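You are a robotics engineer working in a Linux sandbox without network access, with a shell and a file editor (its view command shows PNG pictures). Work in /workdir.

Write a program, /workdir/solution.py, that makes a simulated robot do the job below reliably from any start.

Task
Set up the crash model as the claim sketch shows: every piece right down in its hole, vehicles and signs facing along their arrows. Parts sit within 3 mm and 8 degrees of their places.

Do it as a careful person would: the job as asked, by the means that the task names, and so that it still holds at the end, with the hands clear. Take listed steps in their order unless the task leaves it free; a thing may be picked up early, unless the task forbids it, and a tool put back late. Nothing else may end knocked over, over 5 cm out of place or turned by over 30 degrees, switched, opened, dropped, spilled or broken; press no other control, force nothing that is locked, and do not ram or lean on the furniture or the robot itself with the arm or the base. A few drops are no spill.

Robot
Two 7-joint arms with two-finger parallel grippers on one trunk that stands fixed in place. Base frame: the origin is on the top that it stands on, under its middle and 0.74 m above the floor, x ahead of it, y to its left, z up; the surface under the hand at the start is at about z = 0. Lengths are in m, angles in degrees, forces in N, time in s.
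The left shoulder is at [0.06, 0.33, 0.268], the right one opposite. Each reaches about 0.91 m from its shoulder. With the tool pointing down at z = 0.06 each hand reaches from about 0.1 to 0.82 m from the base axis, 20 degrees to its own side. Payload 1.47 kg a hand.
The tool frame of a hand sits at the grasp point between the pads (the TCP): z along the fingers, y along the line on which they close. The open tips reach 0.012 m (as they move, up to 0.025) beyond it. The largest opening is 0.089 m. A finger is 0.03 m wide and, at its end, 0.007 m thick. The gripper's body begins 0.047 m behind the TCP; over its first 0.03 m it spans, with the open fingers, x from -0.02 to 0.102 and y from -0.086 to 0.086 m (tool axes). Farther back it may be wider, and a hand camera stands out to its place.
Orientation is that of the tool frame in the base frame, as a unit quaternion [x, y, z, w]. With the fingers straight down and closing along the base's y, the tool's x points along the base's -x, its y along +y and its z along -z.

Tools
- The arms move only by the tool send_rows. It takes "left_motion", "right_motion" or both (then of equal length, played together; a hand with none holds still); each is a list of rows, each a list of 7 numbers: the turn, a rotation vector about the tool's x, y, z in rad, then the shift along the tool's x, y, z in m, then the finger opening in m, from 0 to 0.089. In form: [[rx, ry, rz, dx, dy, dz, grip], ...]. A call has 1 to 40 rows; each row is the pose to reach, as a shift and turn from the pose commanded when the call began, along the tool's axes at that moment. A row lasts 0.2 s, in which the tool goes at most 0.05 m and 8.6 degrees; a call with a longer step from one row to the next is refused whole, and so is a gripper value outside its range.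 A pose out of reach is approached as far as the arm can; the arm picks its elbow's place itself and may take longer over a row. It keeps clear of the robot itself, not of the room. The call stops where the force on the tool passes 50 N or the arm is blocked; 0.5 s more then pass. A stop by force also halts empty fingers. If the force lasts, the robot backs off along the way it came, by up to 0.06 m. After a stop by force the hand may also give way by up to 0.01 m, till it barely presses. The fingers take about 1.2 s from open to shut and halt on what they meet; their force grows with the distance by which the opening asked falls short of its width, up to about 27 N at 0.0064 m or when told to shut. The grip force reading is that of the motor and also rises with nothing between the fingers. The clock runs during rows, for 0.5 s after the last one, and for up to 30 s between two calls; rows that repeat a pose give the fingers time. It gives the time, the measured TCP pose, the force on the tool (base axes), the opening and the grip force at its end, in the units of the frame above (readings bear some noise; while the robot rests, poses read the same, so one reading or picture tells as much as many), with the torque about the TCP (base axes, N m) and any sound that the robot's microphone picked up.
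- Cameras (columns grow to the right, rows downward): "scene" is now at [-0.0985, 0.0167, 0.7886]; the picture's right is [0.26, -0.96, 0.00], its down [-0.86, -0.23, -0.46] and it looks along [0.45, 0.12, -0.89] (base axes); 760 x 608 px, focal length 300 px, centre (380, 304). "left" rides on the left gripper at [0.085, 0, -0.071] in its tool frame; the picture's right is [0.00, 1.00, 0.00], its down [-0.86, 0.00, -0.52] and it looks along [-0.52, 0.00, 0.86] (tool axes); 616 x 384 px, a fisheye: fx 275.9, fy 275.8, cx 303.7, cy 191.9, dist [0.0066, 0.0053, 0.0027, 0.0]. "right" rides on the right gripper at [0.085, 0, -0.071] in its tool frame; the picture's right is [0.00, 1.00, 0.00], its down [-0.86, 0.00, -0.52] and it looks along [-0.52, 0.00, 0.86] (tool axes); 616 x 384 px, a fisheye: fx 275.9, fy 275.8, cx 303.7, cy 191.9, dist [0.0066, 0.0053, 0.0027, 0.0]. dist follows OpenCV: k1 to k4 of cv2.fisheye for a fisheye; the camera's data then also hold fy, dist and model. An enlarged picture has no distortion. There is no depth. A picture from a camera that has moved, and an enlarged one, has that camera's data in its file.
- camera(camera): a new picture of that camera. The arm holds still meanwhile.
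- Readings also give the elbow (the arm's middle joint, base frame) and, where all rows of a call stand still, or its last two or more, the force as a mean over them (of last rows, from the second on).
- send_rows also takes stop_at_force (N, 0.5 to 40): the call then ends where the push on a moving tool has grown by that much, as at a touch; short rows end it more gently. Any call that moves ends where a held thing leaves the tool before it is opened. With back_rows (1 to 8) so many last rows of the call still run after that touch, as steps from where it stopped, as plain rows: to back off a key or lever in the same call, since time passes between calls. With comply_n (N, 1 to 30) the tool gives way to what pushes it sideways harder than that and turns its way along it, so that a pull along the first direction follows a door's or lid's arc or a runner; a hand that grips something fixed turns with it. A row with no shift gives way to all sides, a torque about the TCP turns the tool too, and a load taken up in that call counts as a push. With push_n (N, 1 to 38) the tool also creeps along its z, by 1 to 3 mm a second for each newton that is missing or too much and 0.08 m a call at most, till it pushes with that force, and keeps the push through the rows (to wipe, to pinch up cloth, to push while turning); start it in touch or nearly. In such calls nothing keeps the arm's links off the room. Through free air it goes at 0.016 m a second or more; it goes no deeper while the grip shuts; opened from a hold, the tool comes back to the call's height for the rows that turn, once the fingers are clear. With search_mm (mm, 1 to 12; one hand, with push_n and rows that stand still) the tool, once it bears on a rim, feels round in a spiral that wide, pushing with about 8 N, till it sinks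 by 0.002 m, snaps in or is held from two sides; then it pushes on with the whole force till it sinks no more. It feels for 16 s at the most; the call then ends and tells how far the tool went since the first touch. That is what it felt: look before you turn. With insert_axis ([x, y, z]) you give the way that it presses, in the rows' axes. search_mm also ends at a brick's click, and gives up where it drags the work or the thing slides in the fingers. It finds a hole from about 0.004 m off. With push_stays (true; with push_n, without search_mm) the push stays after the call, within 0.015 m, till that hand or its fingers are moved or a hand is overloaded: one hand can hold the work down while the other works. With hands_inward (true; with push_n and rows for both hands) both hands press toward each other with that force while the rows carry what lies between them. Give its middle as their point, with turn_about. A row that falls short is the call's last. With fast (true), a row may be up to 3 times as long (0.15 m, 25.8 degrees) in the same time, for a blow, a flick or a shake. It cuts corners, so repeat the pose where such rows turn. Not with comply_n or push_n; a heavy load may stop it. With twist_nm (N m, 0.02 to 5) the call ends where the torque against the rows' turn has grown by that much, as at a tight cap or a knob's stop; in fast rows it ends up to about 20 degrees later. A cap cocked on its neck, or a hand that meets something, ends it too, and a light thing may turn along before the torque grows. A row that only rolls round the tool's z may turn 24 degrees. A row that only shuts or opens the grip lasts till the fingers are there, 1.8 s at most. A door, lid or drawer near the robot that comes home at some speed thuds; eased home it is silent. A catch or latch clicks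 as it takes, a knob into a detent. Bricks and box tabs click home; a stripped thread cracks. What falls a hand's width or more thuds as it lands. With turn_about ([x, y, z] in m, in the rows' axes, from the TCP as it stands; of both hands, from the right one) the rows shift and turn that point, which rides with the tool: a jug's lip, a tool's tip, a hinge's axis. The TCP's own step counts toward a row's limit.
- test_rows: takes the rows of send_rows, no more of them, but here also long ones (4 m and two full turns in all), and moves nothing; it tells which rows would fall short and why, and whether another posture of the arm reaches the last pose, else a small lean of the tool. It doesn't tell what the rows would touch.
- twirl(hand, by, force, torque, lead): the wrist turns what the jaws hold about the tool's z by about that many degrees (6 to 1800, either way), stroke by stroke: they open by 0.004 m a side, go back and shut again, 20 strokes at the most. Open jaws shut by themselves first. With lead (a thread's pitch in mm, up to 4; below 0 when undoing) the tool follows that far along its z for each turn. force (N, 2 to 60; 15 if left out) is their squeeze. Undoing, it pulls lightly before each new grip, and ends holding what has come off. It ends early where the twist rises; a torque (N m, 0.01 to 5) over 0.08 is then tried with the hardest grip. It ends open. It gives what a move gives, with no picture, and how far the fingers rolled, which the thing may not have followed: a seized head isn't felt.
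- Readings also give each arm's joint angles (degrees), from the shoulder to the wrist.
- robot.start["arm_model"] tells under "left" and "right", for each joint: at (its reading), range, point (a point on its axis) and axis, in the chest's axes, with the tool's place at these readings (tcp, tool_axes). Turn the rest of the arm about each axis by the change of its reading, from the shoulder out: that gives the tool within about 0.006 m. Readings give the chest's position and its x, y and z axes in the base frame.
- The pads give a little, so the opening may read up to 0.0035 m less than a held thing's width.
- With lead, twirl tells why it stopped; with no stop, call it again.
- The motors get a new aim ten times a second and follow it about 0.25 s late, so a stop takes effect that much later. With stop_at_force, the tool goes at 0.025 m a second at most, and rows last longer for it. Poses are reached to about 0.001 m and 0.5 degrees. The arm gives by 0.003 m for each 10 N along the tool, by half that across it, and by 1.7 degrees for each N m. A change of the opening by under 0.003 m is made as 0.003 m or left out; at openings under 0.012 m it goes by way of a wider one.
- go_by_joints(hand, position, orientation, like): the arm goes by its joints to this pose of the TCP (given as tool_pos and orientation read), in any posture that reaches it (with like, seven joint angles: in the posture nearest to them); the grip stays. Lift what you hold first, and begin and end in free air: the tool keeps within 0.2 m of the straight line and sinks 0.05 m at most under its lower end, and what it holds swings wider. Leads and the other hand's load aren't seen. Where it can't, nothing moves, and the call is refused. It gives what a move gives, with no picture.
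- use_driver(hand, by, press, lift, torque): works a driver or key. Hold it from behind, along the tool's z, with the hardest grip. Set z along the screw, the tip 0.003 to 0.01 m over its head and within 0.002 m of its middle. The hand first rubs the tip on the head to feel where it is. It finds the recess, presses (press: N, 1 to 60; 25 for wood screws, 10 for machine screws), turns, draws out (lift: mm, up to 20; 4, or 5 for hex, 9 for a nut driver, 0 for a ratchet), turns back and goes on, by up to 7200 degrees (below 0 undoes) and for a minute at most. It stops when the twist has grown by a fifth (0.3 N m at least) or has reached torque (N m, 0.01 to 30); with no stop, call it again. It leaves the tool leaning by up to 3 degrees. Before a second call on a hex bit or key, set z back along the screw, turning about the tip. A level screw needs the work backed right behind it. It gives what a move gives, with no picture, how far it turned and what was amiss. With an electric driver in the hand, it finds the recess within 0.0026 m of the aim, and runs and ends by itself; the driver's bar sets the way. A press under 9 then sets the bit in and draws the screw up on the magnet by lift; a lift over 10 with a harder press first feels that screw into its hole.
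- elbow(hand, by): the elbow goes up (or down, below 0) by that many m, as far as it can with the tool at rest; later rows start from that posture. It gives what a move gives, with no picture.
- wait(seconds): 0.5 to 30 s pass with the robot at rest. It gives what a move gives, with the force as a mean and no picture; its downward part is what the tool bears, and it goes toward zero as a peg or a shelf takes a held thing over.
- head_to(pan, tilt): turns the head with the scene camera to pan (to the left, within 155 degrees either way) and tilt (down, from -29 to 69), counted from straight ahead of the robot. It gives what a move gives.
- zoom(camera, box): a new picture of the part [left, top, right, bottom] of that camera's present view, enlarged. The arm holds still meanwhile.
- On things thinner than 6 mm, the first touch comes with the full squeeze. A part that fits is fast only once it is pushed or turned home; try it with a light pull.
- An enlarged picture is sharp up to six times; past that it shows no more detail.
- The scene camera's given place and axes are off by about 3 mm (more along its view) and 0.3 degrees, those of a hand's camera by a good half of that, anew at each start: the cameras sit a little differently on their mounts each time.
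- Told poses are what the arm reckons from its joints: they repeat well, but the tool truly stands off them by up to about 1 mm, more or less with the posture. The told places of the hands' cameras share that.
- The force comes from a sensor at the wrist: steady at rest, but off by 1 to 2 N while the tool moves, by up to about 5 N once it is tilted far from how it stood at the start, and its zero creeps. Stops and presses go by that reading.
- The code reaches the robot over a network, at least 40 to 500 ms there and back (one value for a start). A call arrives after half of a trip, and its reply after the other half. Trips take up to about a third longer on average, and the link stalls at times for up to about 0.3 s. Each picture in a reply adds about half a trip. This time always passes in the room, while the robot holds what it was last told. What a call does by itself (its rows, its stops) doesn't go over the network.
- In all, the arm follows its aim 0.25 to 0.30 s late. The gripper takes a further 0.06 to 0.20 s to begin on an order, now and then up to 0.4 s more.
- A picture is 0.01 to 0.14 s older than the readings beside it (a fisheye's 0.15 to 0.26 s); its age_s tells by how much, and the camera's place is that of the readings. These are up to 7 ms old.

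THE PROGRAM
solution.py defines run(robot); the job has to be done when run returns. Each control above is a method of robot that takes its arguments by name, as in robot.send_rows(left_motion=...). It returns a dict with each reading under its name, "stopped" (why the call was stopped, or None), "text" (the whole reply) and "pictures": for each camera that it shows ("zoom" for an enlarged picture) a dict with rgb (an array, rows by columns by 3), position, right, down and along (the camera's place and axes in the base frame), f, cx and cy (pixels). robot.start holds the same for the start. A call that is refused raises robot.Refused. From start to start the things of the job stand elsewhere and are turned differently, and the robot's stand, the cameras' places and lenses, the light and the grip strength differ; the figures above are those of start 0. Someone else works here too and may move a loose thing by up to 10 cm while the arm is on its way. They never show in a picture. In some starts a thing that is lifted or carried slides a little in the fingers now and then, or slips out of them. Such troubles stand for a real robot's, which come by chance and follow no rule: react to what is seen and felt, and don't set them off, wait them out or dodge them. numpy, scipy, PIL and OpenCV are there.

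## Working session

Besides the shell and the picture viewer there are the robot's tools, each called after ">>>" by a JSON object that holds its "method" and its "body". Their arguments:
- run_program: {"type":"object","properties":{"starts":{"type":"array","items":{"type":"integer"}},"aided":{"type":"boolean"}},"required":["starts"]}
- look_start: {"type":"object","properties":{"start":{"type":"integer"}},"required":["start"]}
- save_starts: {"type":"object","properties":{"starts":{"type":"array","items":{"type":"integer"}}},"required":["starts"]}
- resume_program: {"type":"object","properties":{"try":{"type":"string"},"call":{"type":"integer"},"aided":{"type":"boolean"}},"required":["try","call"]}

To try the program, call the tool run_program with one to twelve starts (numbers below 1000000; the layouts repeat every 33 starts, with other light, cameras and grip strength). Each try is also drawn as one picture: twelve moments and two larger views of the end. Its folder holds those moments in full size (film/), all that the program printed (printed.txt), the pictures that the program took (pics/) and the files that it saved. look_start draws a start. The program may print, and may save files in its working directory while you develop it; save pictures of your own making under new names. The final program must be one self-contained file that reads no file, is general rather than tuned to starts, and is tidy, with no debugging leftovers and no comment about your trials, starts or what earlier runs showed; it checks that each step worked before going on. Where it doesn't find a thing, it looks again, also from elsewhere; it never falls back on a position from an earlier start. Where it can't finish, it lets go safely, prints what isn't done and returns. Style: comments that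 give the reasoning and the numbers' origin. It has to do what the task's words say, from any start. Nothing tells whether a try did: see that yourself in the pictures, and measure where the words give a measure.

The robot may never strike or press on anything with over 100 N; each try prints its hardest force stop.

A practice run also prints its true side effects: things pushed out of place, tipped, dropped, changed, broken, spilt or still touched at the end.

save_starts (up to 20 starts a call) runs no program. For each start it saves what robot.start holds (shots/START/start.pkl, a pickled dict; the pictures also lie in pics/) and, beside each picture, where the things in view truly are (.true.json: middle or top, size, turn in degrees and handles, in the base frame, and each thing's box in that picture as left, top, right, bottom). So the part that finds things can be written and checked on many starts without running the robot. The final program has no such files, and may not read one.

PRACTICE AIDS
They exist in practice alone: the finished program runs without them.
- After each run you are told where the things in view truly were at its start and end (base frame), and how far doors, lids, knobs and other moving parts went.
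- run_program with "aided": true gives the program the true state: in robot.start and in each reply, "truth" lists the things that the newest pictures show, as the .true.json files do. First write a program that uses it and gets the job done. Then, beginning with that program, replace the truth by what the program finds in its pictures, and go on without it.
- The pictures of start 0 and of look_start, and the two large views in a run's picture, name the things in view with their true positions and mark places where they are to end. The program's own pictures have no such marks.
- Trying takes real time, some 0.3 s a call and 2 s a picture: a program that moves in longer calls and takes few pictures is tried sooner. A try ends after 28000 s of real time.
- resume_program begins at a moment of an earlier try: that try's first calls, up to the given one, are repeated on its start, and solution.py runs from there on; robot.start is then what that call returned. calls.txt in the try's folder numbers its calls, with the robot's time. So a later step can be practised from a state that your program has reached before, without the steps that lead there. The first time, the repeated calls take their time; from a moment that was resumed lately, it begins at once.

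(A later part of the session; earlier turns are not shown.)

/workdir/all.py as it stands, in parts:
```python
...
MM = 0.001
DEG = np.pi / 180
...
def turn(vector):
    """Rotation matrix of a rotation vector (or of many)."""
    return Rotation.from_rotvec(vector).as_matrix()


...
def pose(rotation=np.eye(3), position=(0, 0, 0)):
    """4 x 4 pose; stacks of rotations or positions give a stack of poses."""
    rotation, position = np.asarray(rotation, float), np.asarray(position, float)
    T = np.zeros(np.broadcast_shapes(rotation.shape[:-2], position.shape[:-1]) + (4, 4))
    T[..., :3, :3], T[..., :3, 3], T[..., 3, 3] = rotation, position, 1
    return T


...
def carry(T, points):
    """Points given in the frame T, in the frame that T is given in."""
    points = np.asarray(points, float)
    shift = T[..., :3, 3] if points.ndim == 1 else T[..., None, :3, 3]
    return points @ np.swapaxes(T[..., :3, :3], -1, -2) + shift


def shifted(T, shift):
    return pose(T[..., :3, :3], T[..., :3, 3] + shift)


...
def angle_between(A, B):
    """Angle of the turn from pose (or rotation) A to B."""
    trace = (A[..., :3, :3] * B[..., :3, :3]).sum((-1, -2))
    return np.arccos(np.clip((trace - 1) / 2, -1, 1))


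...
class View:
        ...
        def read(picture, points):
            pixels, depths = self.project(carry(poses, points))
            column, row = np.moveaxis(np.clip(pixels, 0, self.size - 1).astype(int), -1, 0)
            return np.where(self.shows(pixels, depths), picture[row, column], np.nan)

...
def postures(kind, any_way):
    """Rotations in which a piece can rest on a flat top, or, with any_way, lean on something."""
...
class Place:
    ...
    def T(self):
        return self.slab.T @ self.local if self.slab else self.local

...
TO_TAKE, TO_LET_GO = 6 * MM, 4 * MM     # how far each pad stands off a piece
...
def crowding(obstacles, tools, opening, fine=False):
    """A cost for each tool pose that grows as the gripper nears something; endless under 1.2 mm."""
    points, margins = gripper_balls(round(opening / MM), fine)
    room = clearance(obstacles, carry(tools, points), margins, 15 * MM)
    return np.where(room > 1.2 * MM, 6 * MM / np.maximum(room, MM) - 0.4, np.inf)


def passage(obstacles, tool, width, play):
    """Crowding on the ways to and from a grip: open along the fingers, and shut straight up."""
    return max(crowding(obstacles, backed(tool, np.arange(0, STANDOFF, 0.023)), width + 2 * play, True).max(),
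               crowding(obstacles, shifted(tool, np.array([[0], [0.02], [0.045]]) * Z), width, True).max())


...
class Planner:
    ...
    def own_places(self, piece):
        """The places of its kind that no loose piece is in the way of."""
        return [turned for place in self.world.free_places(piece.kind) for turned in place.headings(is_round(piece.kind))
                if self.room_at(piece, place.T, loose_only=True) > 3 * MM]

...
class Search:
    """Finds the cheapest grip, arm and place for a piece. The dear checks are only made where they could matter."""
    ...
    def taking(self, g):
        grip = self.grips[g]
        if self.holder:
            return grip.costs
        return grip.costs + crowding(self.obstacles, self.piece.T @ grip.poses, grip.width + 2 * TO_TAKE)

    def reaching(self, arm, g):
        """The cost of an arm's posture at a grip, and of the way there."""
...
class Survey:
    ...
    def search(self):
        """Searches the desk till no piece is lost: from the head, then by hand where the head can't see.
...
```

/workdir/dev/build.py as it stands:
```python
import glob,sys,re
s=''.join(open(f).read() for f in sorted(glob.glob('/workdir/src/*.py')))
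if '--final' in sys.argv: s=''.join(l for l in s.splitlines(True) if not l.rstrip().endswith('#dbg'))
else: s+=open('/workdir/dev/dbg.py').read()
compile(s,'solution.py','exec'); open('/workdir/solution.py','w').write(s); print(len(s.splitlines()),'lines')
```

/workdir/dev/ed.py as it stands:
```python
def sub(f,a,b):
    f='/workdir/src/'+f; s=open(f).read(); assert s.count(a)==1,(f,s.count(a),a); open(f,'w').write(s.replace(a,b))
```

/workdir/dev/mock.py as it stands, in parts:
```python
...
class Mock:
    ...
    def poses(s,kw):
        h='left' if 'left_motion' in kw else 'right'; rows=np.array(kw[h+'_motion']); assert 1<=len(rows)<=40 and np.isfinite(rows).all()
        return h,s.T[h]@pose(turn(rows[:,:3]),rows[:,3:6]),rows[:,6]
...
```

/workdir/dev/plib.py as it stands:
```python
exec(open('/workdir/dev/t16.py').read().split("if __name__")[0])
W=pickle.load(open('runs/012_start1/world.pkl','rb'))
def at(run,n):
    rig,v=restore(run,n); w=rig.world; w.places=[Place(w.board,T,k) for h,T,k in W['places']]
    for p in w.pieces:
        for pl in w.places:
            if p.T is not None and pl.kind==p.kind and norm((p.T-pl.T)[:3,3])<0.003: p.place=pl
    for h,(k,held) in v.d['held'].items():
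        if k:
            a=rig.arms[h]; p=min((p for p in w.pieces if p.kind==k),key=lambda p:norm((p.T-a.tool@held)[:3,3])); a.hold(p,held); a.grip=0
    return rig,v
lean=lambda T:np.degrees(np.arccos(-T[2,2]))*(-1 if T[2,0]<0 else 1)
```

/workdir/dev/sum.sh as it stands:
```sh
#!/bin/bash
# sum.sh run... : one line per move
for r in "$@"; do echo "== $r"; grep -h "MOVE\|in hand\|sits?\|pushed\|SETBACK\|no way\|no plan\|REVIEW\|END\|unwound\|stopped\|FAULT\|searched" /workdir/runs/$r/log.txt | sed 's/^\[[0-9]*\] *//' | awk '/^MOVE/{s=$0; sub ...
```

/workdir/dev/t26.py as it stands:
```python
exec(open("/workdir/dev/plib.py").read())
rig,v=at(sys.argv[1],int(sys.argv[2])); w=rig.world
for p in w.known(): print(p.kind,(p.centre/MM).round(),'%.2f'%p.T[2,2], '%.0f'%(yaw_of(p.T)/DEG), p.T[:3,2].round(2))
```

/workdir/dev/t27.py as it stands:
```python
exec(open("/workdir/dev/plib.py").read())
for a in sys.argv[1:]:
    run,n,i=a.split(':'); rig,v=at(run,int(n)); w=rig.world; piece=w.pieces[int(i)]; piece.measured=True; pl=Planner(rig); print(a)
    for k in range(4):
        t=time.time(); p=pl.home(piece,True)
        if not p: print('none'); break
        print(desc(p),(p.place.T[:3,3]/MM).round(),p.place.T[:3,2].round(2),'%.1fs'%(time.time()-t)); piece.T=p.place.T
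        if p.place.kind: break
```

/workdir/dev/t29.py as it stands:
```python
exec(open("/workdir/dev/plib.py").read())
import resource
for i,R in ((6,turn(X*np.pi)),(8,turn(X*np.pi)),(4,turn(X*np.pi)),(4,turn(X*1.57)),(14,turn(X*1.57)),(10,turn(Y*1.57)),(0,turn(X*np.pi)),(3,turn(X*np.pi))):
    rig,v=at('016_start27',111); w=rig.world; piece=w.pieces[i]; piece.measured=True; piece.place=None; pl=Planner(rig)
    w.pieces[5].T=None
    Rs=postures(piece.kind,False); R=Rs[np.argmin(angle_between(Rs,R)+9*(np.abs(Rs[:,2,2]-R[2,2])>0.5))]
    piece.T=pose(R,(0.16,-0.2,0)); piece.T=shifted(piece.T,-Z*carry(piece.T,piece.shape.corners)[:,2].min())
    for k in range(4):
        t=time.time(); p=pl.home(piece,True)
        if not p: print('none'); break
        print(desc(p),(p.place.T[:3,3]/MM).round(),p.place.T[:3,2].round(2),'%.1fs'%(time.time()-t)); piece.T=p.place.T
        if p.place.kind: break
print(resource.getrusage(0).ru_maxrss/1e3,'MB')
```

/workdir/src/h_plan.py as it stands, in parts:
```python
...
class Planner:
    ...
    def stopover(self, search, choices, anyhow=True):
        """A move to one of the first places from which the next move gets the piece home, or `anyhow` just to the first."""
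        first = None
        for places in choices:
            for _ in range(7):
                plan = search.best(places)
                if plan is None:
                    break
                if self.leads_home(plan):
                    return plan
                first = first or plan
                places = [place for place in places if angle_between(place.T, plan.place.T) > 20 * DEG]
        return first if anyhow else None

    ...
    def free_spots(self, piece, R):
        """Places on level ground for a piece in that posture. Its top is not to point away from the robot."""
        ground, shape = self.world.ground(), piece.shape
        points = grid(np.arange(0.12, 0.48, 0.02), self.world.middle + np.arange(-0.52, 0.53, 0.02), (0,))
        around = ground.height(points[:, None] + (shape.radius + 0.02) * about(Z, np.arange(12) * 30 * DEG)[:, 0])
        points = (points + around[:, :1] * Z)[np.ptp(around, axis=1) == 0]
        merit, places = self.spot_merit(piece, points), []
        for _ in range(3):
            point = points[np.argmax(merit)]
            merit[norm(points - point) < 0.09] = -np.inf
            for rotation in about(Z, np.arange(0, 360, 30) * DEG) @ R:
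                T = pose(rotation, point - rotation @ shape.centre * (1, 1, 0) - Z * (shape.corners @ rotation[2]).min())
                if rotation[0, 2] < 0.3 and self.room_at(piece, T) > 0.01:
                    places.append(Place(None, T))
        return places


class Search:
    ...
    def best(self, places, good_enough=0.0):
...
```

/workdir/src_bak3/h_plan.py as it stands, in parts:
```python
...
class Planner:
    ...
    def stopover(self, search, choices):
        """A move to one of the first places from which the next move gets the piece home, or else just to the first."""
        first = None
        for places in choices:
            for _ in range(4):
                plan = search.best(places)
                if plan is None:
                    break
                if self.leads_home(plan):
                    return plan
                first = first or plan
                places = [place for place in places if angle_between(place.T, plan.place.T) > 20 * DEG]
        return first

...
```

```bash
cd /workdir; cat > dev/t30.py <<'EOF'
exec(open("/workdir/dev/plib.py").read())
rig,v=at('016_start27',111); w=rig.world; piece=w.pieces[14]; piece.measured=True; pl=Planner(rig); w.pieces[5].T=None
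Rs=postures(piece.kind,False); R=turn(X*1.57); R=Rs[np.argmin(angle_between(Rs,R)+9*(np.abs(Rs[:,2,2]-R[2,2])>0.5))]
piece.T=pose(R,(0.16,-0.126,0)); piece.T=shifted(piece.T,-Z*carry(piece.T,piece.shape.corners)[:,2].min()); print(piece.T)
own=pl.own_places(piece); print(len(own))
s=Search(rig,piece); print(len(s.grips))
for g,grip in enumerate(s.grips):
    tool=piece.T@grip.poses[0]; put=own[0].T@grip.poses[0]
    if abs(lean(put))>66 or abs(tool[2,1])>0.1: continue
    t=s.taking(g)
    pc=np.min([crowding(s.obstacles,p.T@grip.poses,grip.width+2*TO_LET_GO) for p in own],0)
    k=np.argmin(t+pc)
    tool=piece.T@grip.poses[k]
    print('w%.0f lean %4.0f/%4.0f y_z %.2f n=%d fin take %d put %d both %d'%(grip.width/MM,lean(tool),lean(put),tool[2,1],len(t),np.isfinite(t).sum(),np.isfinite(pc).sum(),np.isfinite(t+pc).sum()),'gc %.1f take %.1f put %.1f extra %.1f'%(grip.costs[k],t[k],pc[k],s.extra[g]),
      [round(float(s.reaching(a,g)),1) for a in s.arms] if np.isfinite(t[k]) else '', passage(s.obstacles,tool,grip.width,TO_TAKE) if np.isfinite(t[k]) else '')
EOF
python dev/t30.py
```

```text
[[ 0.     1.    -0.     0.16 ]
 [ 0.002 -0.    -1.    -0.126]
 [-1.     0.    -0.002  0.007]
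 [ 0.     0.     0.     1.   ]]
4
220
w13 lean  -60/  30 y_z 0.00 n=115 fin take 0 put 115 both 0 gc 4.7 take inf put 0.0 extra 11.8  
w13 lean  -50/  40 y_z 0.00 n=113 fin take 0 put 113 both 0 gc 3.5 take inf put 0.0 extra 13.5  
w13 lean  -40/  50 y_z 0.00 n=114 fin take 6 put 114 both 6 gc 2.9 take 4.5 put 0.0 extra 8.8 [inf, inf] inf
w13 lean  -30/  60 y_z 0.00 n=122 fin take 7 put 122 both 7 gc 2.5 take 4.3 put 0.0 extra 5.1 [inf, inf] inf
w13 lean   30/ -60 y_z -0.00 n=122 fin take 7 put 118 both 7 gc 2.5 take 4.3 put 0.0 extra 0.4 [inf, inf] inf
w13 lean   40/ -50 y_z -0.00 n=114 fin take 6 put 114 both 6 gc 2.9 take 4.5 put 0.0 extra 0.8 [inf, inf] inf
w13 lean   50/ -40 y_z -0.00 n=113 fin take 4 put 113 both 4 gc 3.5 take 4.8 put 0.0 extra 1.2 [inf, inf] inf
w13 lean   60/ -30 y_z -0.00 n=115 fin take 0 put 115 both 0 gc 5.5 take inf put 0.0 extra 1.8  
```

```bash
cd /workdir; python - <<'EOF'
exec(open('/workdir/dev/ed.py').read())
f='h_plan.py'
sub(f,'''            for _ in range(7):
                plan = search.best(places)''','''            for _ in range(20):
                plan = search.best(places, good_enough=6)''')
sub(f,'''places = [place for place in places if angle_between(place.T, plan.place.T) > 20 * DEG]''','''places = [place for place in places if place is not plan.place]''')
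sub(f,'''        for _ in range(3):
            point = points''','''        for _ in range(4):
            point = points''')
EOF
sed -i 's/(4,turn(X\*np.pi)),//' dev/t29.py; timeout 550 python dev/t29.py;  python dev/t27.py 016_start27:107:5 016_start19:103:7
```

```text
barrel      up -1.00 left  w18 tip [-7.  0. 12.]        lean  -30/  60 cost 8.1 -> flat [-1.  0.  0.] [ 180. -151.    9.] [-0. -1.  0.] 4.3s
barrel      up  0.00 right w15 tip [-8.  2.  7.]        lean   56/ -35 cost 16.4 -> OWN [245.  -1.  20.] [-0.   -0.01  1.  ] 0.3s
stop sign   up -1.00 left  w 5 tip [ 3.  0. 30.]        lean   60/ -30 cost 7.7 -> flat [1. 0. 0.] [ 280. -250.   25.] [-0. -1.  0.] 8.5s
stop sign   up  0.00 right w27 tip [ 6.  0. 40.]        lean   50/ -40 cost 10.2 -> OWN [280. -51.  19.] [-0.   -0.01  1.  ] 0.1s
marker      up  0.00 left  w62 tip [ -3. -10.  22.]     lean  -30/ -30 cost 7.0 -> flat [-1.  0.  0.] [160. 164.   7.] [-0. -1.  0.] 2.1s
marker      up  0.00 left  w14 tip [-6.  0. 33.]        lean   50/ -40 cost 10.1 -> OWN [382.   9.  20.] [-0.   -0.01  1.  ] 0.1s
lamp        up -0.00 left  w13 tip [-5.  0. 71.]        lean  -40/ -40 cost 9.9 -> flat [-1.  0. -0.] [240. 494.   7.] [-0. -1. -0.] 2.6s
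lamp        up -0.00 right w13 tip [-6.  0. 50.]        lean   50/ -40 cost 10.0 -> OWN [420. -51.  20.] [-0.   -0.01  1.  ] 0.1s
speed sign  up -0.07 left  w 5 tip [-6.  0. 14.]        lean   54/ -40 cost 11.1 -> OWN [280. 171.  21.] [-0.   -0.01  1.  ] 4.4s
car         up -1.00 left  w68 tip [ 0. -0.  8.]        lean   50/ -40 cost 8.7 -> flat [ 0. -1.  0.] [287. 142.  34.] [-1.  0.  0.] 3.4s
car         up  0.00 right w68 tip [ 0. -1.  9.]        lean   60/ -30 cost 14.7 -> OWN [328.  61.  20.] [-0.   -0.01  1.  ] 0.1s
bus         up -1.00 left  w26 tip [-10.   0.   6.]     lean  -40/  50 cost 5.8 -> flat [1. 0. 0.] [240. 495.  44.] [-0. -1.  0.] 2.8s
bus         up  0.00 right w24 tip [-7.  0. 25.]        lean   60/ -30 cost 6.2 -> OWN [438.  43.  20.] [-0.   -0.01  1.  ] 0.2s
194.632 MB
016_start27:107:5
hydrant     up -0.03 left  w16 tip [-3. -0. 13.]        lean  -33/ -33 cost 7.2 -> flat [-1. -0. -0.] [248. 463.   8.] [-1.   -0.07 -0.03] 5.3s
hydrant     up -0.03 left  w15 tip [-10.  -0.   6.]     lean   67/ -25 cost 15.3 -> OWN [281.  87.  20.] [-0.  0.  1.] 0.2s
016_start19:103:7
barrel      up -0.08 left  w32 tip [ 3. -0.  7.]        lean   -5/  -5 cost 5.2 -> flat [-0.9  0.5 -0.1] [ 182. -150.    9.] [-0.23  0.97 -0.08] 2.0s
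barrel      up -0.08 left  w15 tip [-5.  3.  7.]        lean   60/ -35 cost 13.8 -> OWN [327. 228.  20.] [ 0. -0.  1.] 0.3s
```

```bash
cd /workdir; for r in runs/016_*; do echo $r $(stat -c %y $r/v001.pkl | cut -c12-19) $(stat -c %y $(ls $r/v*.pkl | tail -1) | cut -c12-19) $(ls $r/v*.pkl | wc -l) $(tail -1 $r/log.txt) $(wc -l < $r/calls.txt); done; python dev/build.py
```

```text
runs/016_start1 13:34:00 14:34:51 137 [137] END [] 872.1 593
runs/016_start13 13:33:37 14:42:07 140 [134] END [] 1002.6 633
runs/016_start19 13:33:34 14:41:25 162 [153] END ['barrel'] 949.9 694
runs/016_start22 13:33:29 14:33:19 134 [135] END [] 851.8 558
runs/016_start27 13:33:59 14:51:09 219 [232] END ['hydrant'] 1208.7 930
runs/016_start6 13:33:37 14:41:15 154 [207] END [] 983.7 635
2549 lines
```

```bash
cd /workdir; echo "import resource; print('peak MB',resource.getrusage(0).ru_maxrss/1e3)" >> dev/mock.py; (timeout 560 python dev/mock.py 012_start26 0.04 3 > /tmp/m1.txt 2>&1 &) ; timeout 560 python dev/mock.py 012_start31 0.04 4 2>&1 | tail -5; sleep 45; cat /tmp/m1.txt | tail -5; bash dev/sum.sh mock_012_start26_3 mock_012_start31_4 | cut -c1-220 | grep -v "OWN t=[0-9]*: [0-9.]* [0-9.]* [0-9.]* L[-0-9.]* C[0-9.]*$"
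```

```text
The model is set up.
truly placed 15 robot s 587 real s 196
peak MB 467.472
Not in place: stop sign
truly placed 14 robot s 508 real s 199
peak MB 637.38
== mock_012_start26_3
 [FAULT moved holder]
stop sign up 1.00 left w5 lean -10/-10 cost 3.2 -> OWN t=325: 0.97 [FAULT drop stop sign] [stopped: send_rows left the tool] [SETBACK Setback('the stop sign slipped out') ] [no plan for stop sign]
school sign up -0.07 left w14 lean 16/16 cost 6.2 -> flat [ 1.  -0.  -0.1] t=373: 0.91 0.98
school sign up -0.06 left w5 lean 64/-30 cost 10.1 -> OWN t=398: [FAULT moved school sign] 0.98 0.95 0.93 L0.0 C0.97
lamp up 1.00 left w13 lean -20/-20 cost 3.4 -> OWN t=480: 0.97 0.89 0.92 L0.2 C0.97 [REVIEW t=504] [REVIEW t=508] [REVIEW t=508] [REVIEW t=508] [END ['stop sign'] 508.49999999999926]
== mock_012_start31_4

bus up -0.08 left w31 lean 50/-40 cost 9.2 -> flat [1. 0. 0.] t=180: 0.97 0.94
bus up 0.01 left w26 lean 9/9 cost 4.9 -> flat [1. 0. 0.] t=208: 0.89 0.89
barrel up -0.07 right w18 lean 4/4 cost 6.6 -> flat [-1.  -0.  -0.1] t=308: 0.95 0.91
lamp up 1.00 right w13 lean -10/-10 cost 3.4 -> OWN t=555: 0.97 0.95 0.96 L0.0 C0.97 [REVIEW t=579] [END [] 587.3999999999986]
```

```bash
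cd /workdir; n=$(ls runs/mock_012_start26_3/v*.pkl | wc -l); python dev/t26.py mock_012_start26_3 $n; python dev/t23b.py 2>/dev/null; cat > dev/t31.py <<'EOF'
exec(open("/workdir/dev/plib.py").read())
rig,v=at(sys.argv[1],int(sys.argv[2])); w=rig.world; piece=w.pieces[int(sys.argv[3])]; pl=Planner(rig); print(piece.T, piece.measured)
s=Search(rig,piece); print(len(s.grips))
rows=[]
for g,grip in enumerate(s.grips):
    t=s.taking(g)
    if np.isfinite(t.min()):
        tool=piece.T@grip.poses[np.argmin(t)]
        rows.append((round(t.min()+s.extra[g],1),grip.width/MM,tool[:3,2].round(2),[round(float(s.reaching(a,g)),1) for a in s.arms],passage(s.obstacles,tool,grip.width,TO_TAKE)))
for r in sorted(rows,key=lambda r:r[0])[:25]: print(r)
EOF
python dev/t31.py mock_012_start26_3 $n 8;  python dev/t31.py mock_012_start26_3 $n 9 | head -5
```

```text
board [350. 121.  10.] 1.00 -90 [ 0. -0.  1.]
holder [ 333. -236.    9.] 1.00 -91 [-0. -0.  1.]
holder [325. 434.   9.] 1.00 -90 [ 0. -0.  1.]
sketch [ 610. -105.  132.] 1.00 -90 [0. 0. 1.]
leaflet [607. 346. 132.] 1.00 -89 [0. 0. 1.]
car [328. 160.  27.] 1.00 -90 [ 0. -0.  1.]
pickup [320.  88.  29.] 1.00 15 [ 0. -0.  1.]
van [372.  -4.  30.] 1.00 90 [ 0. -0.  1.]
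bus [438. 142.  32.] 1.00 180 [ 0. -0.  1.]
marker [382. 109.  42.] 1.00 -90 [ 0. -0.  1.]
hydrant [280. 187.  29.] 1.00 -90 [ 0. -0.  1.]
barrel [245.  99.  27.] 1.00 -90 [ 0. -0.  1.]
barrel [328. 231.  27.] 1.00 -0 [ 0. -0.  1.]
stop sign [280.  49.  48.] 1.00 180 [ 0. -0.  1.]
stop sign [339. 315.   5.] -0.07 -12 [-0.98  0.18 -0.07]
speed sign [280. 271.  48.] 1.00 90 [ 0. -0.  1.]
school sign [420. -30.  50.] 1.00 -90 [ 0. -0.  1.]
tree [245.  -4.  45.] 1.00 -0 [ 0. -0.  1.]
tree [455. 230.  45.] 1.00 -90 [ 0. -0.  1.]
lamp [420.  48.  51.] 1.00 -0 [ 0. -0.  1.]
[[-1.    -0.002  0.     0.28 ]
 [ 0.002 -1.    -0.     0.049]
 [ 0.    -0.     1.     0.02 ]
 [ 0.     0.     0.     1.   ]] True
264
(np.float64(0.5), np.float32(5.0), array([-0.  , -0.17, -0.98]), [1.8, 1.5], np.float64(0.0))
(np.float64(0.5), np.float32(5.0), array([ 0.  ,  0.17, -0.98]), [2.1, 1.7], np.float64(0.0))
(np.float64(0.6), np.float32(5.0), array([-0.  , -0.17, -0.98]), [1.8, 1.5], np.float64(0.0))
(np.float64(0.6), np.float32(5.0), array([ 0.  ,  0.17, -0.98]), [inf, 1.7], np.float64(0.0))
(np.float64(0.7), np.float32(5.0), array([-0.,  0., -1.]), [1.8, 1.5], np.float64(0.0))
(np.float64(0.7), np.float32(5.0), array([-0.  , -0.34, -0.94]), [2.1, 1.5], np.float64(0.0))
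(np.float64(0.7), np.float32(5.0), array([-0.,  0., -1.]), [1.6, 1.9], np.float64(0.0))
(np.float64(0.7), np.float32(5.0), array([ 0.  ,  0.34, -0.94]), [1.6, 1.7], np.float64(0.0))
(np.float64(0.8), np.float32(5.0), array([-0.,  0., -1.]), [1.8, 1.5], np.float64(0.0))
(np.float64(0.8), np.float32(5.0), array([-0.  , -0.34, -0.94]), [2.1, 1.5], np.float64(0.0))
(np.float64(0.8), np.float32(5.0), array([-0.,  0., -1.]), [1.6, 1.9], np.float64(0.0))
(np.float64(0.8), np.float32(5.0), array([ 0.  ,  0.34, -0.94]), [1.6, 1.7], np.float64(0.0))
(np.float64(0.9), np.float32(5.0), array([-0.  , -0.5 , -0.87]), [3.0, 1.5], np.float64(0.0))
(np.float64(0.9), np.float32(5.0), array([-0.  , -0.5 , -0.87]), [3.0, 1.5], np.float64(0.0))
(np.float64(0.9), np.float32(5.0), array([ 0.  ,  0.5 , -0.87]), [1.5, 2.2], np.float64(0.0))
(np.float64(1.0), np.float32(5.0), array([ 0.  ,  0.5 , -0.87]), [1.5, 1.8], np.float64(0.0))
(np.float64(1.2), np.float32(27.0), array([-0.17,  0.  , -0.98]), [1.7, 1.6], np.float64(0.0))
(np.float64(1.2), np.float32(5.0), array([-0.  , -0.64, -0.77]), [3.3, 1.8], np.float64(0.07382414539939525))
(np.float64(1.2), np.float32(5.0), array([-0.  , -0.64, -0.77]), [3.3, 1.8], np.float64(0.04874229784626655))
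(np.float64(1.2), np.float32(27.0), array([ 0.17, -0.  , -0.98]), [1.7, 1.6], np.float64(0.004734429620717129))
(np.float64(1.4), np.float32(27.0), array([-0.,  0., -1.]), [1.6, 1.6], np.float64(0.0))
(np.float64(1.4), np.float32(27.0), array([-0.34,  0.  , -0.94]), [2.2, 1.5], np.float64(0.0))
(np.float64(1.4), np.float32(27.0), array([-0.17,  0.  , -0.98]), [1.9, 1.6], np.float64(0.030520996453362037))
(np.float64(1.4), np.float32(27.0), array([-0.,  0., -1.]), [1.7, 1.6], np.float64(0.0))
(np.float64(1.4), np.float32(27.0), array([ 0.17, -0.  , -0.98]), [1.7, 1.7], np.float64(0.0))
[[ 0.073 -0.176 -0.982  0.366]
 [-0.015 -0.984  0.176  0.31 ]
 [-0.997  0.002 -0.074  0.007]
 [ 0.     0.     0.     1.   ]] True
218
```

>>> {"method": "run_program", "body": {"starts": [27,19,0,2,3,4,5], "aided": true}}

```text
start 27: the program ran to its end; ended at 1035 s after 740 calls; force stops 0; side effects: none; picture: runs/017_start27/film.png
truly, at the start (base frame, m): model pickup middle [0.25, -0.461, 0.018], turned 150.0 degrees; model car middle [0.213, 0.432, 0.014], turned -147.0 degrees; model bus middle [0.111, 0.176, 0.022], turned 114.0 degrees; model van middle [0.183, -0.323, 0.014], turned -65.0 degrees; model barrel middle [0.458, 0.459, 0.016], turned -74.0 degrees; model barrel middle [0.485, -0.209, 0.016], turned 126.0 degrees; model hydrant middle [0.182, 0.352, 0.008], turned 95.0 degrees; impact marker middle [0.311, -0.301, 0.04], turned -89.0 degrees; stop sign middle [0.37, -0.243, 0.046], turned -89.0 degrees; stop sign middle [0.38, 0.267, 0.046], turned -86.0 degrees; speed limit sign middle [0.372, 0.377, 0.046], turned -86.0 degrees; school sign middle [0.492, -0.406, 0.039], turned 118.0 degrees; model street lamp middle [0.43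, -0.297, 0.05], turned -89.0 degrees; model tree middle [0.446, -0.549, 0.013], turned -4.0 degrees; model tree middle [0.452, 0.237, 0.035], turned 54.0 degrees; crossroads board middle [0.35, 0.02, 0.01], turned -90.0 degrees
truly, at the end (base frame, m): model pickup middle [0.32, -0.013, 0.029], turned 15.0 degrees; model car middle [0.328, 0.06, 0.027], turned -90.0 degrees; model bus middle [0.438, 0.042, 0.033], turned -180.0 degrees; model van middle [0.372, -0.105, 0.031], turned 89.0 degrees; model barrel middle [0.245, -0.002, 0.027], turned 0.0 degrees; model barrel middle [0.328, 0.13, 0.027], turned -88.0 degrees; model hydrant middle [0.28, 0.086, 0.029], turned 0.0 degrees; impact marker middle [0.382, 0.008, 0.042], turned -90.0 degrees; stop sign middle [0.28, -0.052, 0.048], turned -89.0 degrees; stop sign middle [0.42, 0.086, 0.048], turned 91.0 degrees; speed limit sign middle [0.28, 0.17, 0.048], turned 179.0 degrees; school sign middle [0.42, -0.13, 0.05], turned 0.0 degrees; model street lamp middle [0.42, -0.052, 0.052], turned 0.0 degrees; model tree middle [0.455, 0.13, 0.046], turned 179.0 degrees; model tree middle [0.245, -0.105, 0.046], turned -88.0 degrees
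The model is set up.

start 19: the program ran to its end; ended at 918 s after 657 calls; force stops 0; side effects: none; picture: runs/017_start19/film.png
truly, at the start (base frame, m): model pickup middle [0.167, -0.035, 0.018], turned 116.0 degrees; model car middle [0.104, 0.123, 0.016], turned 0.0 degrees; model bus middle [0.176, 0.359, 0.022], turned 102.0 degrees; model van middle [0.221, -0.329, 0.014], turned -179.0 degrees; model barrel middle [0.38, 0.334, 0.016], turned -91.0 degrees; model barrel middle [0.234, -0.094, 0.016], turned -32.0 degrees; model hydrant middle [0.204, 0.565, 0.018], turned 6.0 degrees; impact marker middle [0.315, -0.2, 0.04], turned -90.0 degrees; stop sign middle [0.375, -0.143, 0.046], turned -90.0 degrees; stop sign middle [0.375, 0.377, 0.046], turned -90.0 degrees; speed limit sign middle [0.375, 0.487, 0.046], turned -90.0 degrees; school sign middle [0.353, -0.348, 0.039], turned 140.0 degrees; model street lamp middle [0.435, -0.198, 0.05], turned -90.0 degrees; model tree middle [0.282, -0.384, 0.035], turned -65.0 degrees; model tree middle [0.447, 0.568, 0.035], turned 149.0 degrees; leaflet middle [0.609, 0.378, 0.133], turned -92.0 degrees
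truly, at the end (base frame, m): model pickup middle [0.32, 0.087, 0.029], turned 15.0 degrees; model car middle [0.328, 0.16, 0.027], turned -90.0 degrees; model bus middle [0.438, 0.142, 0.033], turned -180.0 degrees; model van middle [0.372, -0.005, 0.031], turned 90.0 degrees; model barrel middle [0.328, 0.23, 0.027], turned 0.0 degrees; model barrel middle [0.245, 0.098, 0.027], turned 3.0 degrees; model hydrant middle [0.28, 0.186, 0.029], turned -87.0 degrees; impact marker middle [0.382, 0.108, 0.042], turned -180.0 degrees; stop sign middle [0.42, 0.186, 0.048], turned 90.0 degrees; stop sign middle [0.28, 0.048, 0.048], turned -90.0 degrees; speed limit sign middle [0.28, 0.27, 0.048], turned -180.0 degrees; school sign middle [0.42, -0.03, 0.05], turned 0.0 degrees; model street lamp middle [0.42, 0.048, 0.052], turned -180.0 degrees; model tree middle [0.245, -0.005, 0.046], turned -179.0 degrees; model tree middle [0.455, 0.23, 0.046], turned -2.0 degrees; lollipop middle [0.499, -0.74, 0.167], turned -180.0 degrees
The model is set up.

start 0: the program ran to its end; ended at 884 s after 566 calls; force stops 0; side effects: none; picture: runs/017_start0/film.png
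truly, at the start (base frame, m): model pickup middle [0.224, -0.329, 0.018], turned -170.0 degrees; model car middle [0.082, 0.164, 0.016], turned -158.0 degrees; model bus middle [0.453, 0.381, 0.023], turned 13.0 degrees; model van middle [0.353, -0.333, 0.019], turned -89.0 degrees; model barrel middle [0.161, 0.576, 0.016], turned -118.0 degrees; model barrel middle [0.176, -0.159, 0.016], turned -60.0 degrees; impact marker middle [0.315, -0.2, 0.04], turned -90.0 degrees; stop sign middle [0.375, -0.143, 0.046], turned -90.0 degrees; stop sign middle [0.345, 0.361, 0.046], turned -97.0 degrees; speed limit sign middle [0.358, 0.471, 0.046], turned -97.0 degrees; school sign middle [0.484, -0.238, 0.039], turned -153.0 degrees; model street lamp middle [0.435, -0.198, 0.05], turned -90.0 degrees; model tree middle [0.431, -0.338, 0.035], turned -89.0 degrees; model tree middle [0.46, 0.336, 0.035], turned 63.0 degrees; model piece holder middle [0.34, -0.195, 0.009], turned -90.0 degrees; claim sketch middle [0.621, -0.105, 0.133], turned -90.0 degrees
truly, at the end (base frame, m): model pickup middle [0.319, 0.087, 0.029], turned 13.0 degrees; model car middle [0.003, 0.141, 0.016], turned -160.0 degrees; model bus middle [0.437, 0.142, 0.033], turned 180.0 degrees; model van middle [0.371, -0.005, 0.031], turned 90.0 degrees; model barrel middle [0.328, 0.23, 0.027], turned 180.0 degrees; model barrel middle [0.245, 0.098, 0.027], turned -87.0 degrees; model hydrant middle [0.28, 0.186, 0.029], turned 92.0 degrees; impact marker middle [0.381, 0.108, 0.042], turned -90.0 degrees; stop sign middle [0.42, 0.186, 0.048], turned 90.0 degrees; stop sign middle [0.279, 0.049, 0.048], turned -90.0 degrees; speed limit sign middle [0.28, 0.27, 0.048], turned 180.0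 degrees; school sign middle [0.419, -0.03, 0.05], turned 0.0 degrees; model street lamp middle [0.419, 0.048, 0.052], turned 180.0 degrees; model tree middle [0.455, 0.23, 0.046], turned 179.0 degrees; model tree middle [0.244, -0.005, 0.046], turned -179.0 degrees; lollipop middle [0.499, -0.74, 0.167], turned -180.0 degrees
Not in place: car

start 2: the program ran to its end; ended at 1172 s after 784 calls; force stops 0; side effects: none; picture: runs/017_start2/film.png
truly, at the start (base frame, m): model pickup middle [0.099, -0.16, 0.018], turned 84.0 degrees; model car middle [0.321, 0.49, 0.016], turned 123.0 degrees; model bus middle [0.201, 0.484, 0.022], turned -25.0 degrees; model van middle [0.226, -0.304, 0.029], turned -93.0 degrees; model barrel middle [0.43, 0.356, 0.016], turned -178.0 degrees; model barrel middle [0.189, -0.411, 0.016], turned 160.0 degrees; model hydrant middle [0.433, 0.226, 0.018], turned -172.0 degrees; impact marker middle [0.287, -0.282, 0.04], turned -93.0 degrees; stop sign middle [0.349, -0.228, 0.046], turned -93.0 degrees; stop sign middle [0.315, 0.258, 0.046], turned -89.0 degrees; speed limit sign middle [0.314, 0.368, 0.046], turned -89.0 degrees; school sign middle [0.416, -0.406, 0.013], turned -31.0 degrees; model street lamp middle [0.407, -0.286, 0.05], turned -93.0 degrees; model tree middle [0.322, -0.556, 0.016], turned -26.0 degrees; model tree middle [0.403, 0.461, 0.035], turned -107.0 degrees; leaflet middle [0.574, 0.245, 0.133], turned -90.0 degrees
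truly, at the end (base frame, m): model pickup middle [0.27, -0.013, 0.029], turned 15.0 degrees; model car middle [0.278, 0.06, 0.027], turned -90.0 degrees; model bus middle [0.388, 0.042, 0.033], turned 180.0 degrees; model van middle [0.322, -0.105, 0.031], turned 90.0 degrees; model barrel middle [0.195, -0.002, 0.027], turned 180.0 degrees; model barrel middle [0.278, 0.13, 0.027], turned -180.0 degrees; model hydrant middle [0.23, 0.086, 0.029], turned -89.0 degrees; impact marker middle [0.332, 0.008, 0.042], turned -180.0 degrees; stop sign middle [0.23, -0.052, 0.048], turned -90.0 degrees; stop sign middle [0.37, 0.086, 0.048], turned 90.0 degrees; speed limit sign middle [0.23, 0.17, 0.048], turned -180.0 degrees; school sign middle [0.37, -0.13, 0.05], turned 0.0 degrees; model street lamp middle [0.37, -0.052, 0.052], turned 180.0 degrees; model tree middle [0.195, -0.105, 0.046], turned 0.0 degrees; model tree middle [0.405, 0.13, 0.046], turned 91.0 degrees; lollipop middle [0.449, -0.84, 0.167], turned -180.0 degrees
The model is set up.

start 3: the program ran to its end; ended at 1250 s after 636 calls; force stops 0; side effects: none; picture: runs/017_start3/film.png
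truly, at the start (base frame, m): model pickup middle [0.128, -0.239, 0.018], turned 44.0 degrees; model car middle [0.062, 0.236, 0.016], turned -147.0 degrees; model bus middle [0.445, 0.439, 0.021], turned -149.0 degrees; model van middle [0.433, -0.182, 0.014], turned 175.0 degrees; model barrel middle [0.187, 0.328, 0.009], turned -95.0 degrees; model barrel middle [0.39, -0.418, 0.016], turned 141.0 degrees; model hydrant middle [0.241, 0.457, 0.018], turned 56.0 degrees; impact marker middle [0.315, -0.3, 0.04], turned -90.0 degrees; stop sign middle [0.375, -0.243, 0.046], turned -90.0 degrees; stop sign middle [0.375, 0.277, 0.046], turned -90.0 degrees; speed limit sign middle [0.375, 0.387, 0.046], turned -90.0 degrees; school sign middle [0.465, -0.404, 0.039], turned 45.0 degrees; model street lamp middle [0.435, -0.298, 0.05], turned -90.0 degrees; model tree middle [0.3, -0.199, 0.035], turned 121.0 degrees; model tree middle [0.351, 0.474, 0.035], turned -137.0 degrees; crossroads board middle [0.35, 0.02, 0.01], turned -90.0 degrees
truly, at the end (base frame, m): model pickup middle [0.32, -0.013, 0.029], turned 15.0 degrees; model car middle [0.328, 0.06, 0.027], turned -90.0 degrees; model bus middle [0.438, 0.042, 0.033], turned -180.0 degrees; model van middle [0.372, -0.105, 0.031], turned 89.0 degrees; model barrel middle [0.245, -0.002, 0.027], turned 89.0 degrees; model barrel middle [0.328, 0.13, 0.027], turned 91.0 degrees; model hydrant middle [0.28, 0.086, 0.029], turned -90.0 degrees; impact marker middle [0.382, 0.008, 0.042], turned 180.0 degrees; stop sign middle [0.42, 0.086, 0.048], turned 91.0 degrees; stop sign middle [0.28, -0.052, 0.048], turned -91.0 degrees; speed limit sign middle [0.28, 0.17, 0.048], turned 180.0 degrees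; school sign middle [0.42, -0.13, 0.05], turned 0.0 degrees; model street lamp middle [0.42, -0.052, 0.052], turned -1.0 degrees; model tree middle [0.455, 0.13, 0.046], turned 1.0 degrees; model tree middle [0.245, -0.105, 0.046], turned 92.0 degrees
The model is set up.

start 4: the program ran to its end; ended at 1953 s after 1183 calls; force stops 0; side effects: none; picture: runs/017_start4/film.png
truly, at the start (base frame, m): model pickup middle [0.323, -0.349, 0.019], turned 37.0 degrees; model car middle [0.167, 0.309, 0.016], turned 40.0 degrees; model bus middle [0.188, 0.496, 0.014], turned 165.0 degrees; model van middle [0.185, -0.334, 0.021], turned -71.0 degrees; model barrel middle [0.379, 0.552, 0.016], turned -63.0 degrees; model barrel middle [0.074, -0.19, 0.016], turned -165.0 degrees; model hydrant middle [0.083, 0.096, 0.018], turned 149.0 degrees; impact marker middle [0.256, -0.247, 0.04], turned -96.0 degrees; stop sign middle [0.321, -0.196, 0.046], turned -96.0 degrees; stop sign middle [0.339, 0.311, 0.046], turned -90.0 degrees; speed limit sign middle [0.339, 0.421, 0.046], turned -90.0 degrees; school sign middle [0.444, -0.195, 0.039], turned -94.0 degrees; model street lamp middle [0.375, -0.257, 0.05], turned -96.0 degrees; model tree middle [0.104, -0.024, 0.035], turned 154.0 degrees; model tree middle [0.3, 0.464, 0.035], turned 159.0 degrees; leaflet middle [0.568, 0.268, 0.133], turned -90.0 degrees
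truly, at the end (base frame, m): model pickup middle [0.27, 0.037, 0.029], turned 15.0 degrees; model car middle [0.167, 0.309, 0.016], turned 41.0 degrees; model bus middle [0.388, 0.092, 0.033], turned 180.0 degrees; model van middle [0.322, -0.055, 0.031], turned 91.0 degrees; model barrel middle [0.195, 0.048, 0.027], turned 179.0 degrees; model barrel middle [0.278, 0.18, 0.027], turned -180.0 degrees; model hydrant middle [0.23, 0.136, 0.029], turned -180.0 degrees; impact marker middle [0.332, 0.058, 0.042], turned -180.0 degrees; stop sign middle [0.23, -0.002, 0.048], turned -89.0 degrees; stop sign middle [0.37, 0.136, 0.048], turned 92.0 degrees; speed limit sign middle [0.23, 0.22, 0.048], turned 180.0 degrees; school sign middle [0.241, -0.218, 0.023], turned 0.0 degrees; model street lamp middle [0.37, -0.002, 0.052], turned 1.0 degrees; model tree middle [0.195, -0.055, 0.046], turned 2.0 degrees; model tree middle [0.405, 0.18, 0.046], turned -176.0 degrees; lollipop middle [0.449, -0.79, 0.167], turned -180.0 degrees
Not in place: car, school sign

start 5: the program ran to its end; ended at 1013 s after 636 calls; force stops 0; side effects: none; picture: runs/017_start5/film.png
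truly, at the start (base frame, m): model pickup middle [0.185, -0.104, 0.018], turned -125.0 degrees; model car middle [0.134, 0.451, 0.016], turned -178.0 degrees; model bus middle [0.178, 0.558, 0.014], turned 83.0 degrees; model van middle [0.342, -0.249, 0.019], turned 21.0 degrees; model barrel middle [0.359, 0.427, 0.016], turned 142.0 degrees; model barrel middle [0.285, -0.204, 0.016], turned -75.0 degrees; model hydrant middle [0.49, 0.43, 0.018], turned 60.0 degrees; impact marker middle [0.342, -0.076, 0.04], turned -91.0 degrees; stop sign middle [0.403, -0.021, 0.046], turned -91.0 degrees; stop sign middle [0.375, 0.477, 0.046], turned -90.0 degrees; speed limit sign middle [0.375, 0.587, 0.046], turned -90.0 degrees; school sign middle [0.446, -0.25, 0.039], turned -98.0 degrees; model street lamp middle [0.462, -0.077, 0.05], turned -91.0 degrees; model tree middle [0.073, 0.113, 0.035], turned 51.0 degrees; model tree middle [0.384, 0.692, 0.035], turned 77.0 degrees; crossroads board middle [0.35, 0.22, 0.01], turned -90.0 degrees
truly, at the end (base frame, m): model pickup middle [0.32, 0.187, 0.029], turned 15.0 degrees; model car middle [0.328, 0.26, 0.027], turned -90.0 degrees; model bus middle [0.438, 0.242, 0.033], turned 180.0 degrees; model van middle [0.372, 0.095, 0.031], turned 90.0 degrees; model barrel middle [0.328, 0.33, 0.027], turned -90.0 degrees; model barrel middle [0.245, 0.198, 0.027], turned 0.0 degrees; model hydrant middle [0.28, 0.286, 0.029], turned 0.0 degrees; impact marker middle [0.382, 0.208, 0.042], turned -90.0 degrees; stop sign middle [0.28, 0.148, 0.048], turned -90.0 degrees; stop sign middle [0.42, 0.286, 0.048], turned 91.0 degrees; speed limit sign middle [0.28, 0.37, 0.048], turned 179.0 degrees; school sign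 middle [0.42, 0.07, 0.05], turned -180.0 degrees; model street lamp middle [0.42, 0.148, 0.052], turned 0.0 degrees; model tree middle [0.455, 0.33, 0.046], turned -180.0 degrees; model tree middle [0.245, 0.095, 0.046], turned -87.0 degrees; lollipop middle [0.499, -0.64, 0.167], turned -180.0 degrees
The model is set up.
```

```bash
cd /workdir; for r in 27 19 0 2 3 4 5; do bash dev/sum.sh 017_start$r | sed 's/\[stopped: send_rows stopped in row . ([a-z]* hand): the force[^]]*\]/[touch]/g' | cut -c1-250 | grep -v "OWN t=[0-9]*: [0-9.]* [0-9.]* [0-9.]* L[-0-9.]* C[0-9.]*$"; done
```

```text
== 017_start27

van up -0.09 right w27 lean -50/40 cost 14.3 -> flat [1. 0. 0.] t=299: [SETBACK Setback('the van is not where it was') ]
van up -0.09 right w39 lean 50/-40 cost 8.5 -> flat [1. 0. 0.] t=355: [no way] [unwound [-44. -28.  -0. 104.  -0. 104.   1.]] [no way] 0.82 0.75 [touch]
hydrant up -0.02 left w16 lean -34/-34 cost 9.1 -> flat [-1. -0. -0.] t=531: 0.93 0.83 [touch]
hydrant up -0.02 right w15 lean 61/-29 cost 15.1 -> OWN t=572: [no way] 0.84 0.96 [touch]
barrel up 1.00 left w15 lean -20/-20 cost 3.4 -> OWN t=715: 0.88 0.92 0.90 L6.5 L-1.9 C0.94
tree up 1.00 right w32 lean -20/-20 cost 3.6 -> OWN t=908: 0.90 0.96 0.92 L8.1 L-0.4 C0.91
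lamp up 1.00 right w13 lean -20/-20 cost 3.3 -> OWN t=993: 0.96 0.98 0.97 L-0.4 C0.93 [REVIEW t=1027] [END [] 1033.2]
== 017_start19

van up -0.09 left w72 lean 45/44 cost 8.5 -> flat [ 0.  -1.  -0.1] t=308: 0.91 0.83 [touch]
bus up 0.96 left w28 lean 36/20 cost 18.2 -> OWN t=402: [no way] [unwound [-44. -28.  -1. 104.  -0. 104.   1.]] [no way] [unwound [-43. -28.  -2. 105.  -1. 103.   0.]] [no way] 0.84 0.83 0.91 L-0.5 C0.94
barrel up 1.00 left w15 lean -15/-15 cost 3.4 -> OWN t=572: 0.93 0.88 0.89 L5.9 L-0.6 C0.89
lamp up 1.00 left w13 lean -10/-10 cost 3.3 -> OWN t=875: 0.90 0.80 0.92 L-0.3 C0.95 [REVIEW t=910] [END [] 915.9]
== 017_start0

car up 1.00 right w68 lean -10/-10 cost 5.3 -> OWN t=156: [SETBACK Setback("the car didn't come between the pads") ]
car up 1.00 right w68 lean -10/-10 cost 4.3 -> OWN t=176: [SETBACK Setback('the car is not where it was') ]
car up 0.94 right w26 lean 1/-21 cost 6.2 -> OWN t=202: [unwound [-43. -29.  -2. 105.  -1. 104.   0.]] [no way] [no way] [unwound [-43. -29.  -2. 105.  -0. 104.   0.]] [no way] [SETBACK Setback('there is no grip on the car') ] [no plan for car]
van up 0.94 left w24 lean 20/0 cost 2.4 -> OWN t=289: 0.88 [searched: 0.50 -> 0.82] 0.82 0.73 0.82 L-0.3 C0.89
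barrel up 1.00 left w15 lean -15/-15 cost 3.2 -> OWN t=459: 0.92 0.92 0.91 L7.1 L-0.3 C0.91
tree up 1.00 left w32 lean -8/-10 cost 3.5 -> OWN t=760: 0.78 0.86 0.88 L8.2 L-0.3 C0.89
lamp up 1.00 left w13 lean -10/-10 cost 3.3 -> OWN t=808: 0.95 0.84 0.93 L0.2 C0.95 [REVIEW t=851]
car up 0.94 right w26 lean -1/20 cost 5.1 -> OWN t=858: [no way] [no way] [unwound [-44. -29.  -0. 105.  -0. 104.   1.]] [no way] [SETBACK Setback('there is no grip on the car') ] [REVIEW t=865]
car up 0.94 right w26 lean -1/20 cost 6.5 -> OWN t=869: [no way] [no way] [no way] [SETBACK Setback('there is no grip on the car') ] [REVIEW t=869]
car up 0.94 right w26 lean 1/-20 cost 5.4 -> OWN t=869: [no way] [no way] [no way] [SETBACK Setback('there is no grip on the car') ] [REVIEW t=869] [END ['car'] 868.9]
== 017_start2

pickup up 1.00 left w26 lean 20/20 cost 3.8 -> OWN t=281: [no way] 0.76 0.83 0.83 L-0.3 C0.87
van up 1.00 left w24 lean 30/30 cost 4.3 -> OWN t=324: 0.83 [searched: 0.57 -> 0.81] 0.81 0.89 L0.4 C0.87
bus up 0.96 left w24 lean -14/-30 cost 5.3 -> OWN t=368: [stopped: send_rows stopped in row 2 (left hand): the held thing left t] [SETBACK Setback('the bus slipped out') ]
bus up -0.08 left w43 lean 41/-50 cost 7.9 -> flat [1. 0. 0.] t=485: 0.85 0.86 [touch]
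bus up 0.00 left w26 lean 60/-30 cost 7.4 -> OWN t=520: [searched: 0.18 -> 0.85] 0.85 0.80 [touch]
school sign up 1.00 left w5 lean -20/-20 cost 3.6 -> OWN t=948: 0.83 0.91 0.83 L11.4 [searched: 0.47 -> 0.87] 0.87 L7.1 L7.2 0.86 L-1.7 C0.84
lamp up 1.00 left w13 lean -20/-20 cost 3.4 -> OWN t=1120: 0.96 0.89 0.94 L-0.4 C0.95 [REVIEW t=1162] [END [] 1168.9]
== 017_start3

car up 1.00 right w68 lean -40/-40 cost 9.2 -> OWN t=240: [no way] [unwound [-44. -28.  -0. 105.  -0. 104.  -0.]] [no way] 0.88 0.85 0.91 L0.5 C0.92
van up -0.10 left w72 lean -16/-16 cost 6.6 -> flat [ 0.   1.  -0.1] t=426: 0.86 0.85 [touch]
barrel up -0.05 right w18 lean -23/-23 cost 10.6 -> flat [-0.9  0.3 -0.1] t=759: 0.88 0.88 [touch]
lamp up 1.00 left w13 lean -20/-20 cost 3.5 -> OWN t=1188: 0.92 0.87 0.95 L0.4 C0.92 [REVIEW t=1236] [END [] 1244.5]
== 017_start4
 [no plan for car]
bus up -0.09 left w43 lean 50/-40 cost 7.1 -> flat [1. 0. 0.] t=300: 0.77 0.82 [touch]
bus up 0.00 left w24 lean -50/40 cost 5.6 -> OWN t=346: [no way] 0.84 0.75 0.83 L3.3 C0.86
car up 0.93 left w28 lean -36/-50 cost 21.8 -> hole t=390: [SETBACK Setback("the car didn't come between the pads") ]
car up 0.93 left w24 lean -45/-38 cost 11.7 -> flat [0.4 0.  0.9] t=406: [unwound [-36. -33.  -3. 136.   7. 108.  -2.]] [no way] [SETBACK Setback('there is no grip on the car') ]
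stop sign up 1.00 left w5 lean -20/-20 cost 3.1 -> OWN t=593: 0.83 [searched: 0.62 -> 0.84] 0.84 0.82 [searched: 0.64 -> 0.73] 0.64 L-0.2 C0.57
school sign up 1.00 left w5 lean -10/-10 cost 2.2 -> OWN t=724: [searched: 0.38 -> 0.92] 0.92 0.83 0.82 L4.4 L4.4 C0.27
school sign up 1.00 left w5 lean -7/-10 cost 2.1 -> OWN t=775: 0.74 [stopped: send_rows stopped in row 7 (left hand): the held thing left t] [SETBACK Setback('the school sign slipped out') ]
school sign up -0.41 left w5 lean 33/46 cost 12.5 -> flat [-1.   0.  -0.1] t=855: 0.91 0.94 [touch]
school sign up -0.11 left w14 lean 6/6 cost 5.8 -> flat [-1.   0.  -0.1] t=918: 0.90 0.92 [touch]
school sign up -0.07 right w5 lean -44/50 cost 18.9 -> OWN t=949: [SETBACK Setback('there is no grip on the school sign') ]
school sign up -0.07 right w5 lean -44/50 cost 24.2 -> OWN t=1056: [SETBACK Setback('there is no grip on the school sign') ]
school sign up -0.07 right w5 lean -44/50 cost 25.4 -> OWN t=1164: [SETBACK Setback('there is no grip on the school sign') ]
school sign up -0.08 right w5 lean -44/50 cost 24.4 -> OWN t=1273: [SETBACK Setback('there is no grip on the school sign') ]
school sign up -0.07 right w5 lean -44/50 cost 24.6 -> OWN t=1387: [SETBACK Setback('there is no grip on the school sign') ]
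school sign up -0.07 right w5 lean -44/50 cost 25.7 -> OWN t=1496: [SETBACK Setback('there is no grip on the school sign') ]
school sign up -0.07 right w5 lean -44/50 cost 24.0 -> OWN t=1604: [SETBACK Setback('there is no grip on the school sign') ]
car up 0.93 left w28 lean 55/48 cost 16.8 -> flat [0.4 0.  0.9] t=1718: [SETBACK Setback('there is no grip on the car') ]
tree up 1.00 left w32 lean -20/-20 cost 3.6 -> OWN t=1733: 0.92 0.88 0.92 L10.0 0.91 L0.9 C0.89
car up 0.93 left w24 lean 64/58 cost 10.1 -> flat [0.4 0.  0.9] t=1787: [no way] [SETBACK Setback('there is no grip on the car') ]
lamp up 1.00 left w13 lean -10/-10 cost 3.4 -> OWN t=1826: 0.91 0.85 0.93 L0.1 C0.91 [REVIEW t=1862]
car up 0.93 left w24 lean 64/58 cost 9.0 -> flat [0.4 0.  0.9] t=1883: [no way] [no way] [SETBACK Setback('there is no grip on the car') ]
stop sign up 1.00 left w5 lean -10/-10 cost 2.5 -> OWN t=1883: 0.73 0.83 0.70 L0.5 C0.90 [REVIEW t=1928]
car up 0.93 left w24 lean 64/58 cost 10.3 -> flat [0.4 0.  0.9] t=1934: [unwound [-43. -28.  -1. 105.  -0. 104.   0.]] [no way] [no way] [SETBACK Setback('there is no grip on the car') ] [REVIEW t=1942]
car up 0.93 left w24 lean 64/58 cost 9.6 -> flat [0.4 0.  0.9] t=1945: [no way] [no way] [SETBACK Setback('there is no grip on the car') ] [REVIEW t=1945] [END ['car', 'school sign'] 1945.4]
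== 017_start5

bus up -0.08 left w43 lean -40/50 cost 5.9 -> flat [1. 0. 0.] t=353: 0.77 0.74 [touch]
barrel up 1.00 left w15 lean -20/-20 cost 3.6 -> OWN t=576: [SETBACK Setback("the barrel didn't come between the pads") ]
barrel up 1.00 left w15 lean -25/-25 cost 2.1 -> OWN t=598: [SETBACK Setback('the barrel is not where it was') ]
barrel up -0.09 right w15 lean -40/55 cost 19.6 -> OWN t=622: [searched: 0.68 -> 0.92] 0.92 0.94 0.88 L0.3 C0.90
tree up 1.00 left w32 lean -10/-10 cost 3.5 -> OWN t=863: 0.78 0.84 0.74 L6.3 L-1.6 C0.90
lamp up 1.00 left w13 lean -10/-10 cost 3.3 -> OWN t=950: 0.99 0.86 0.94 L0.7 C0.94 [REVIEW t=991] C0.88 [END [] 1012.6]
```

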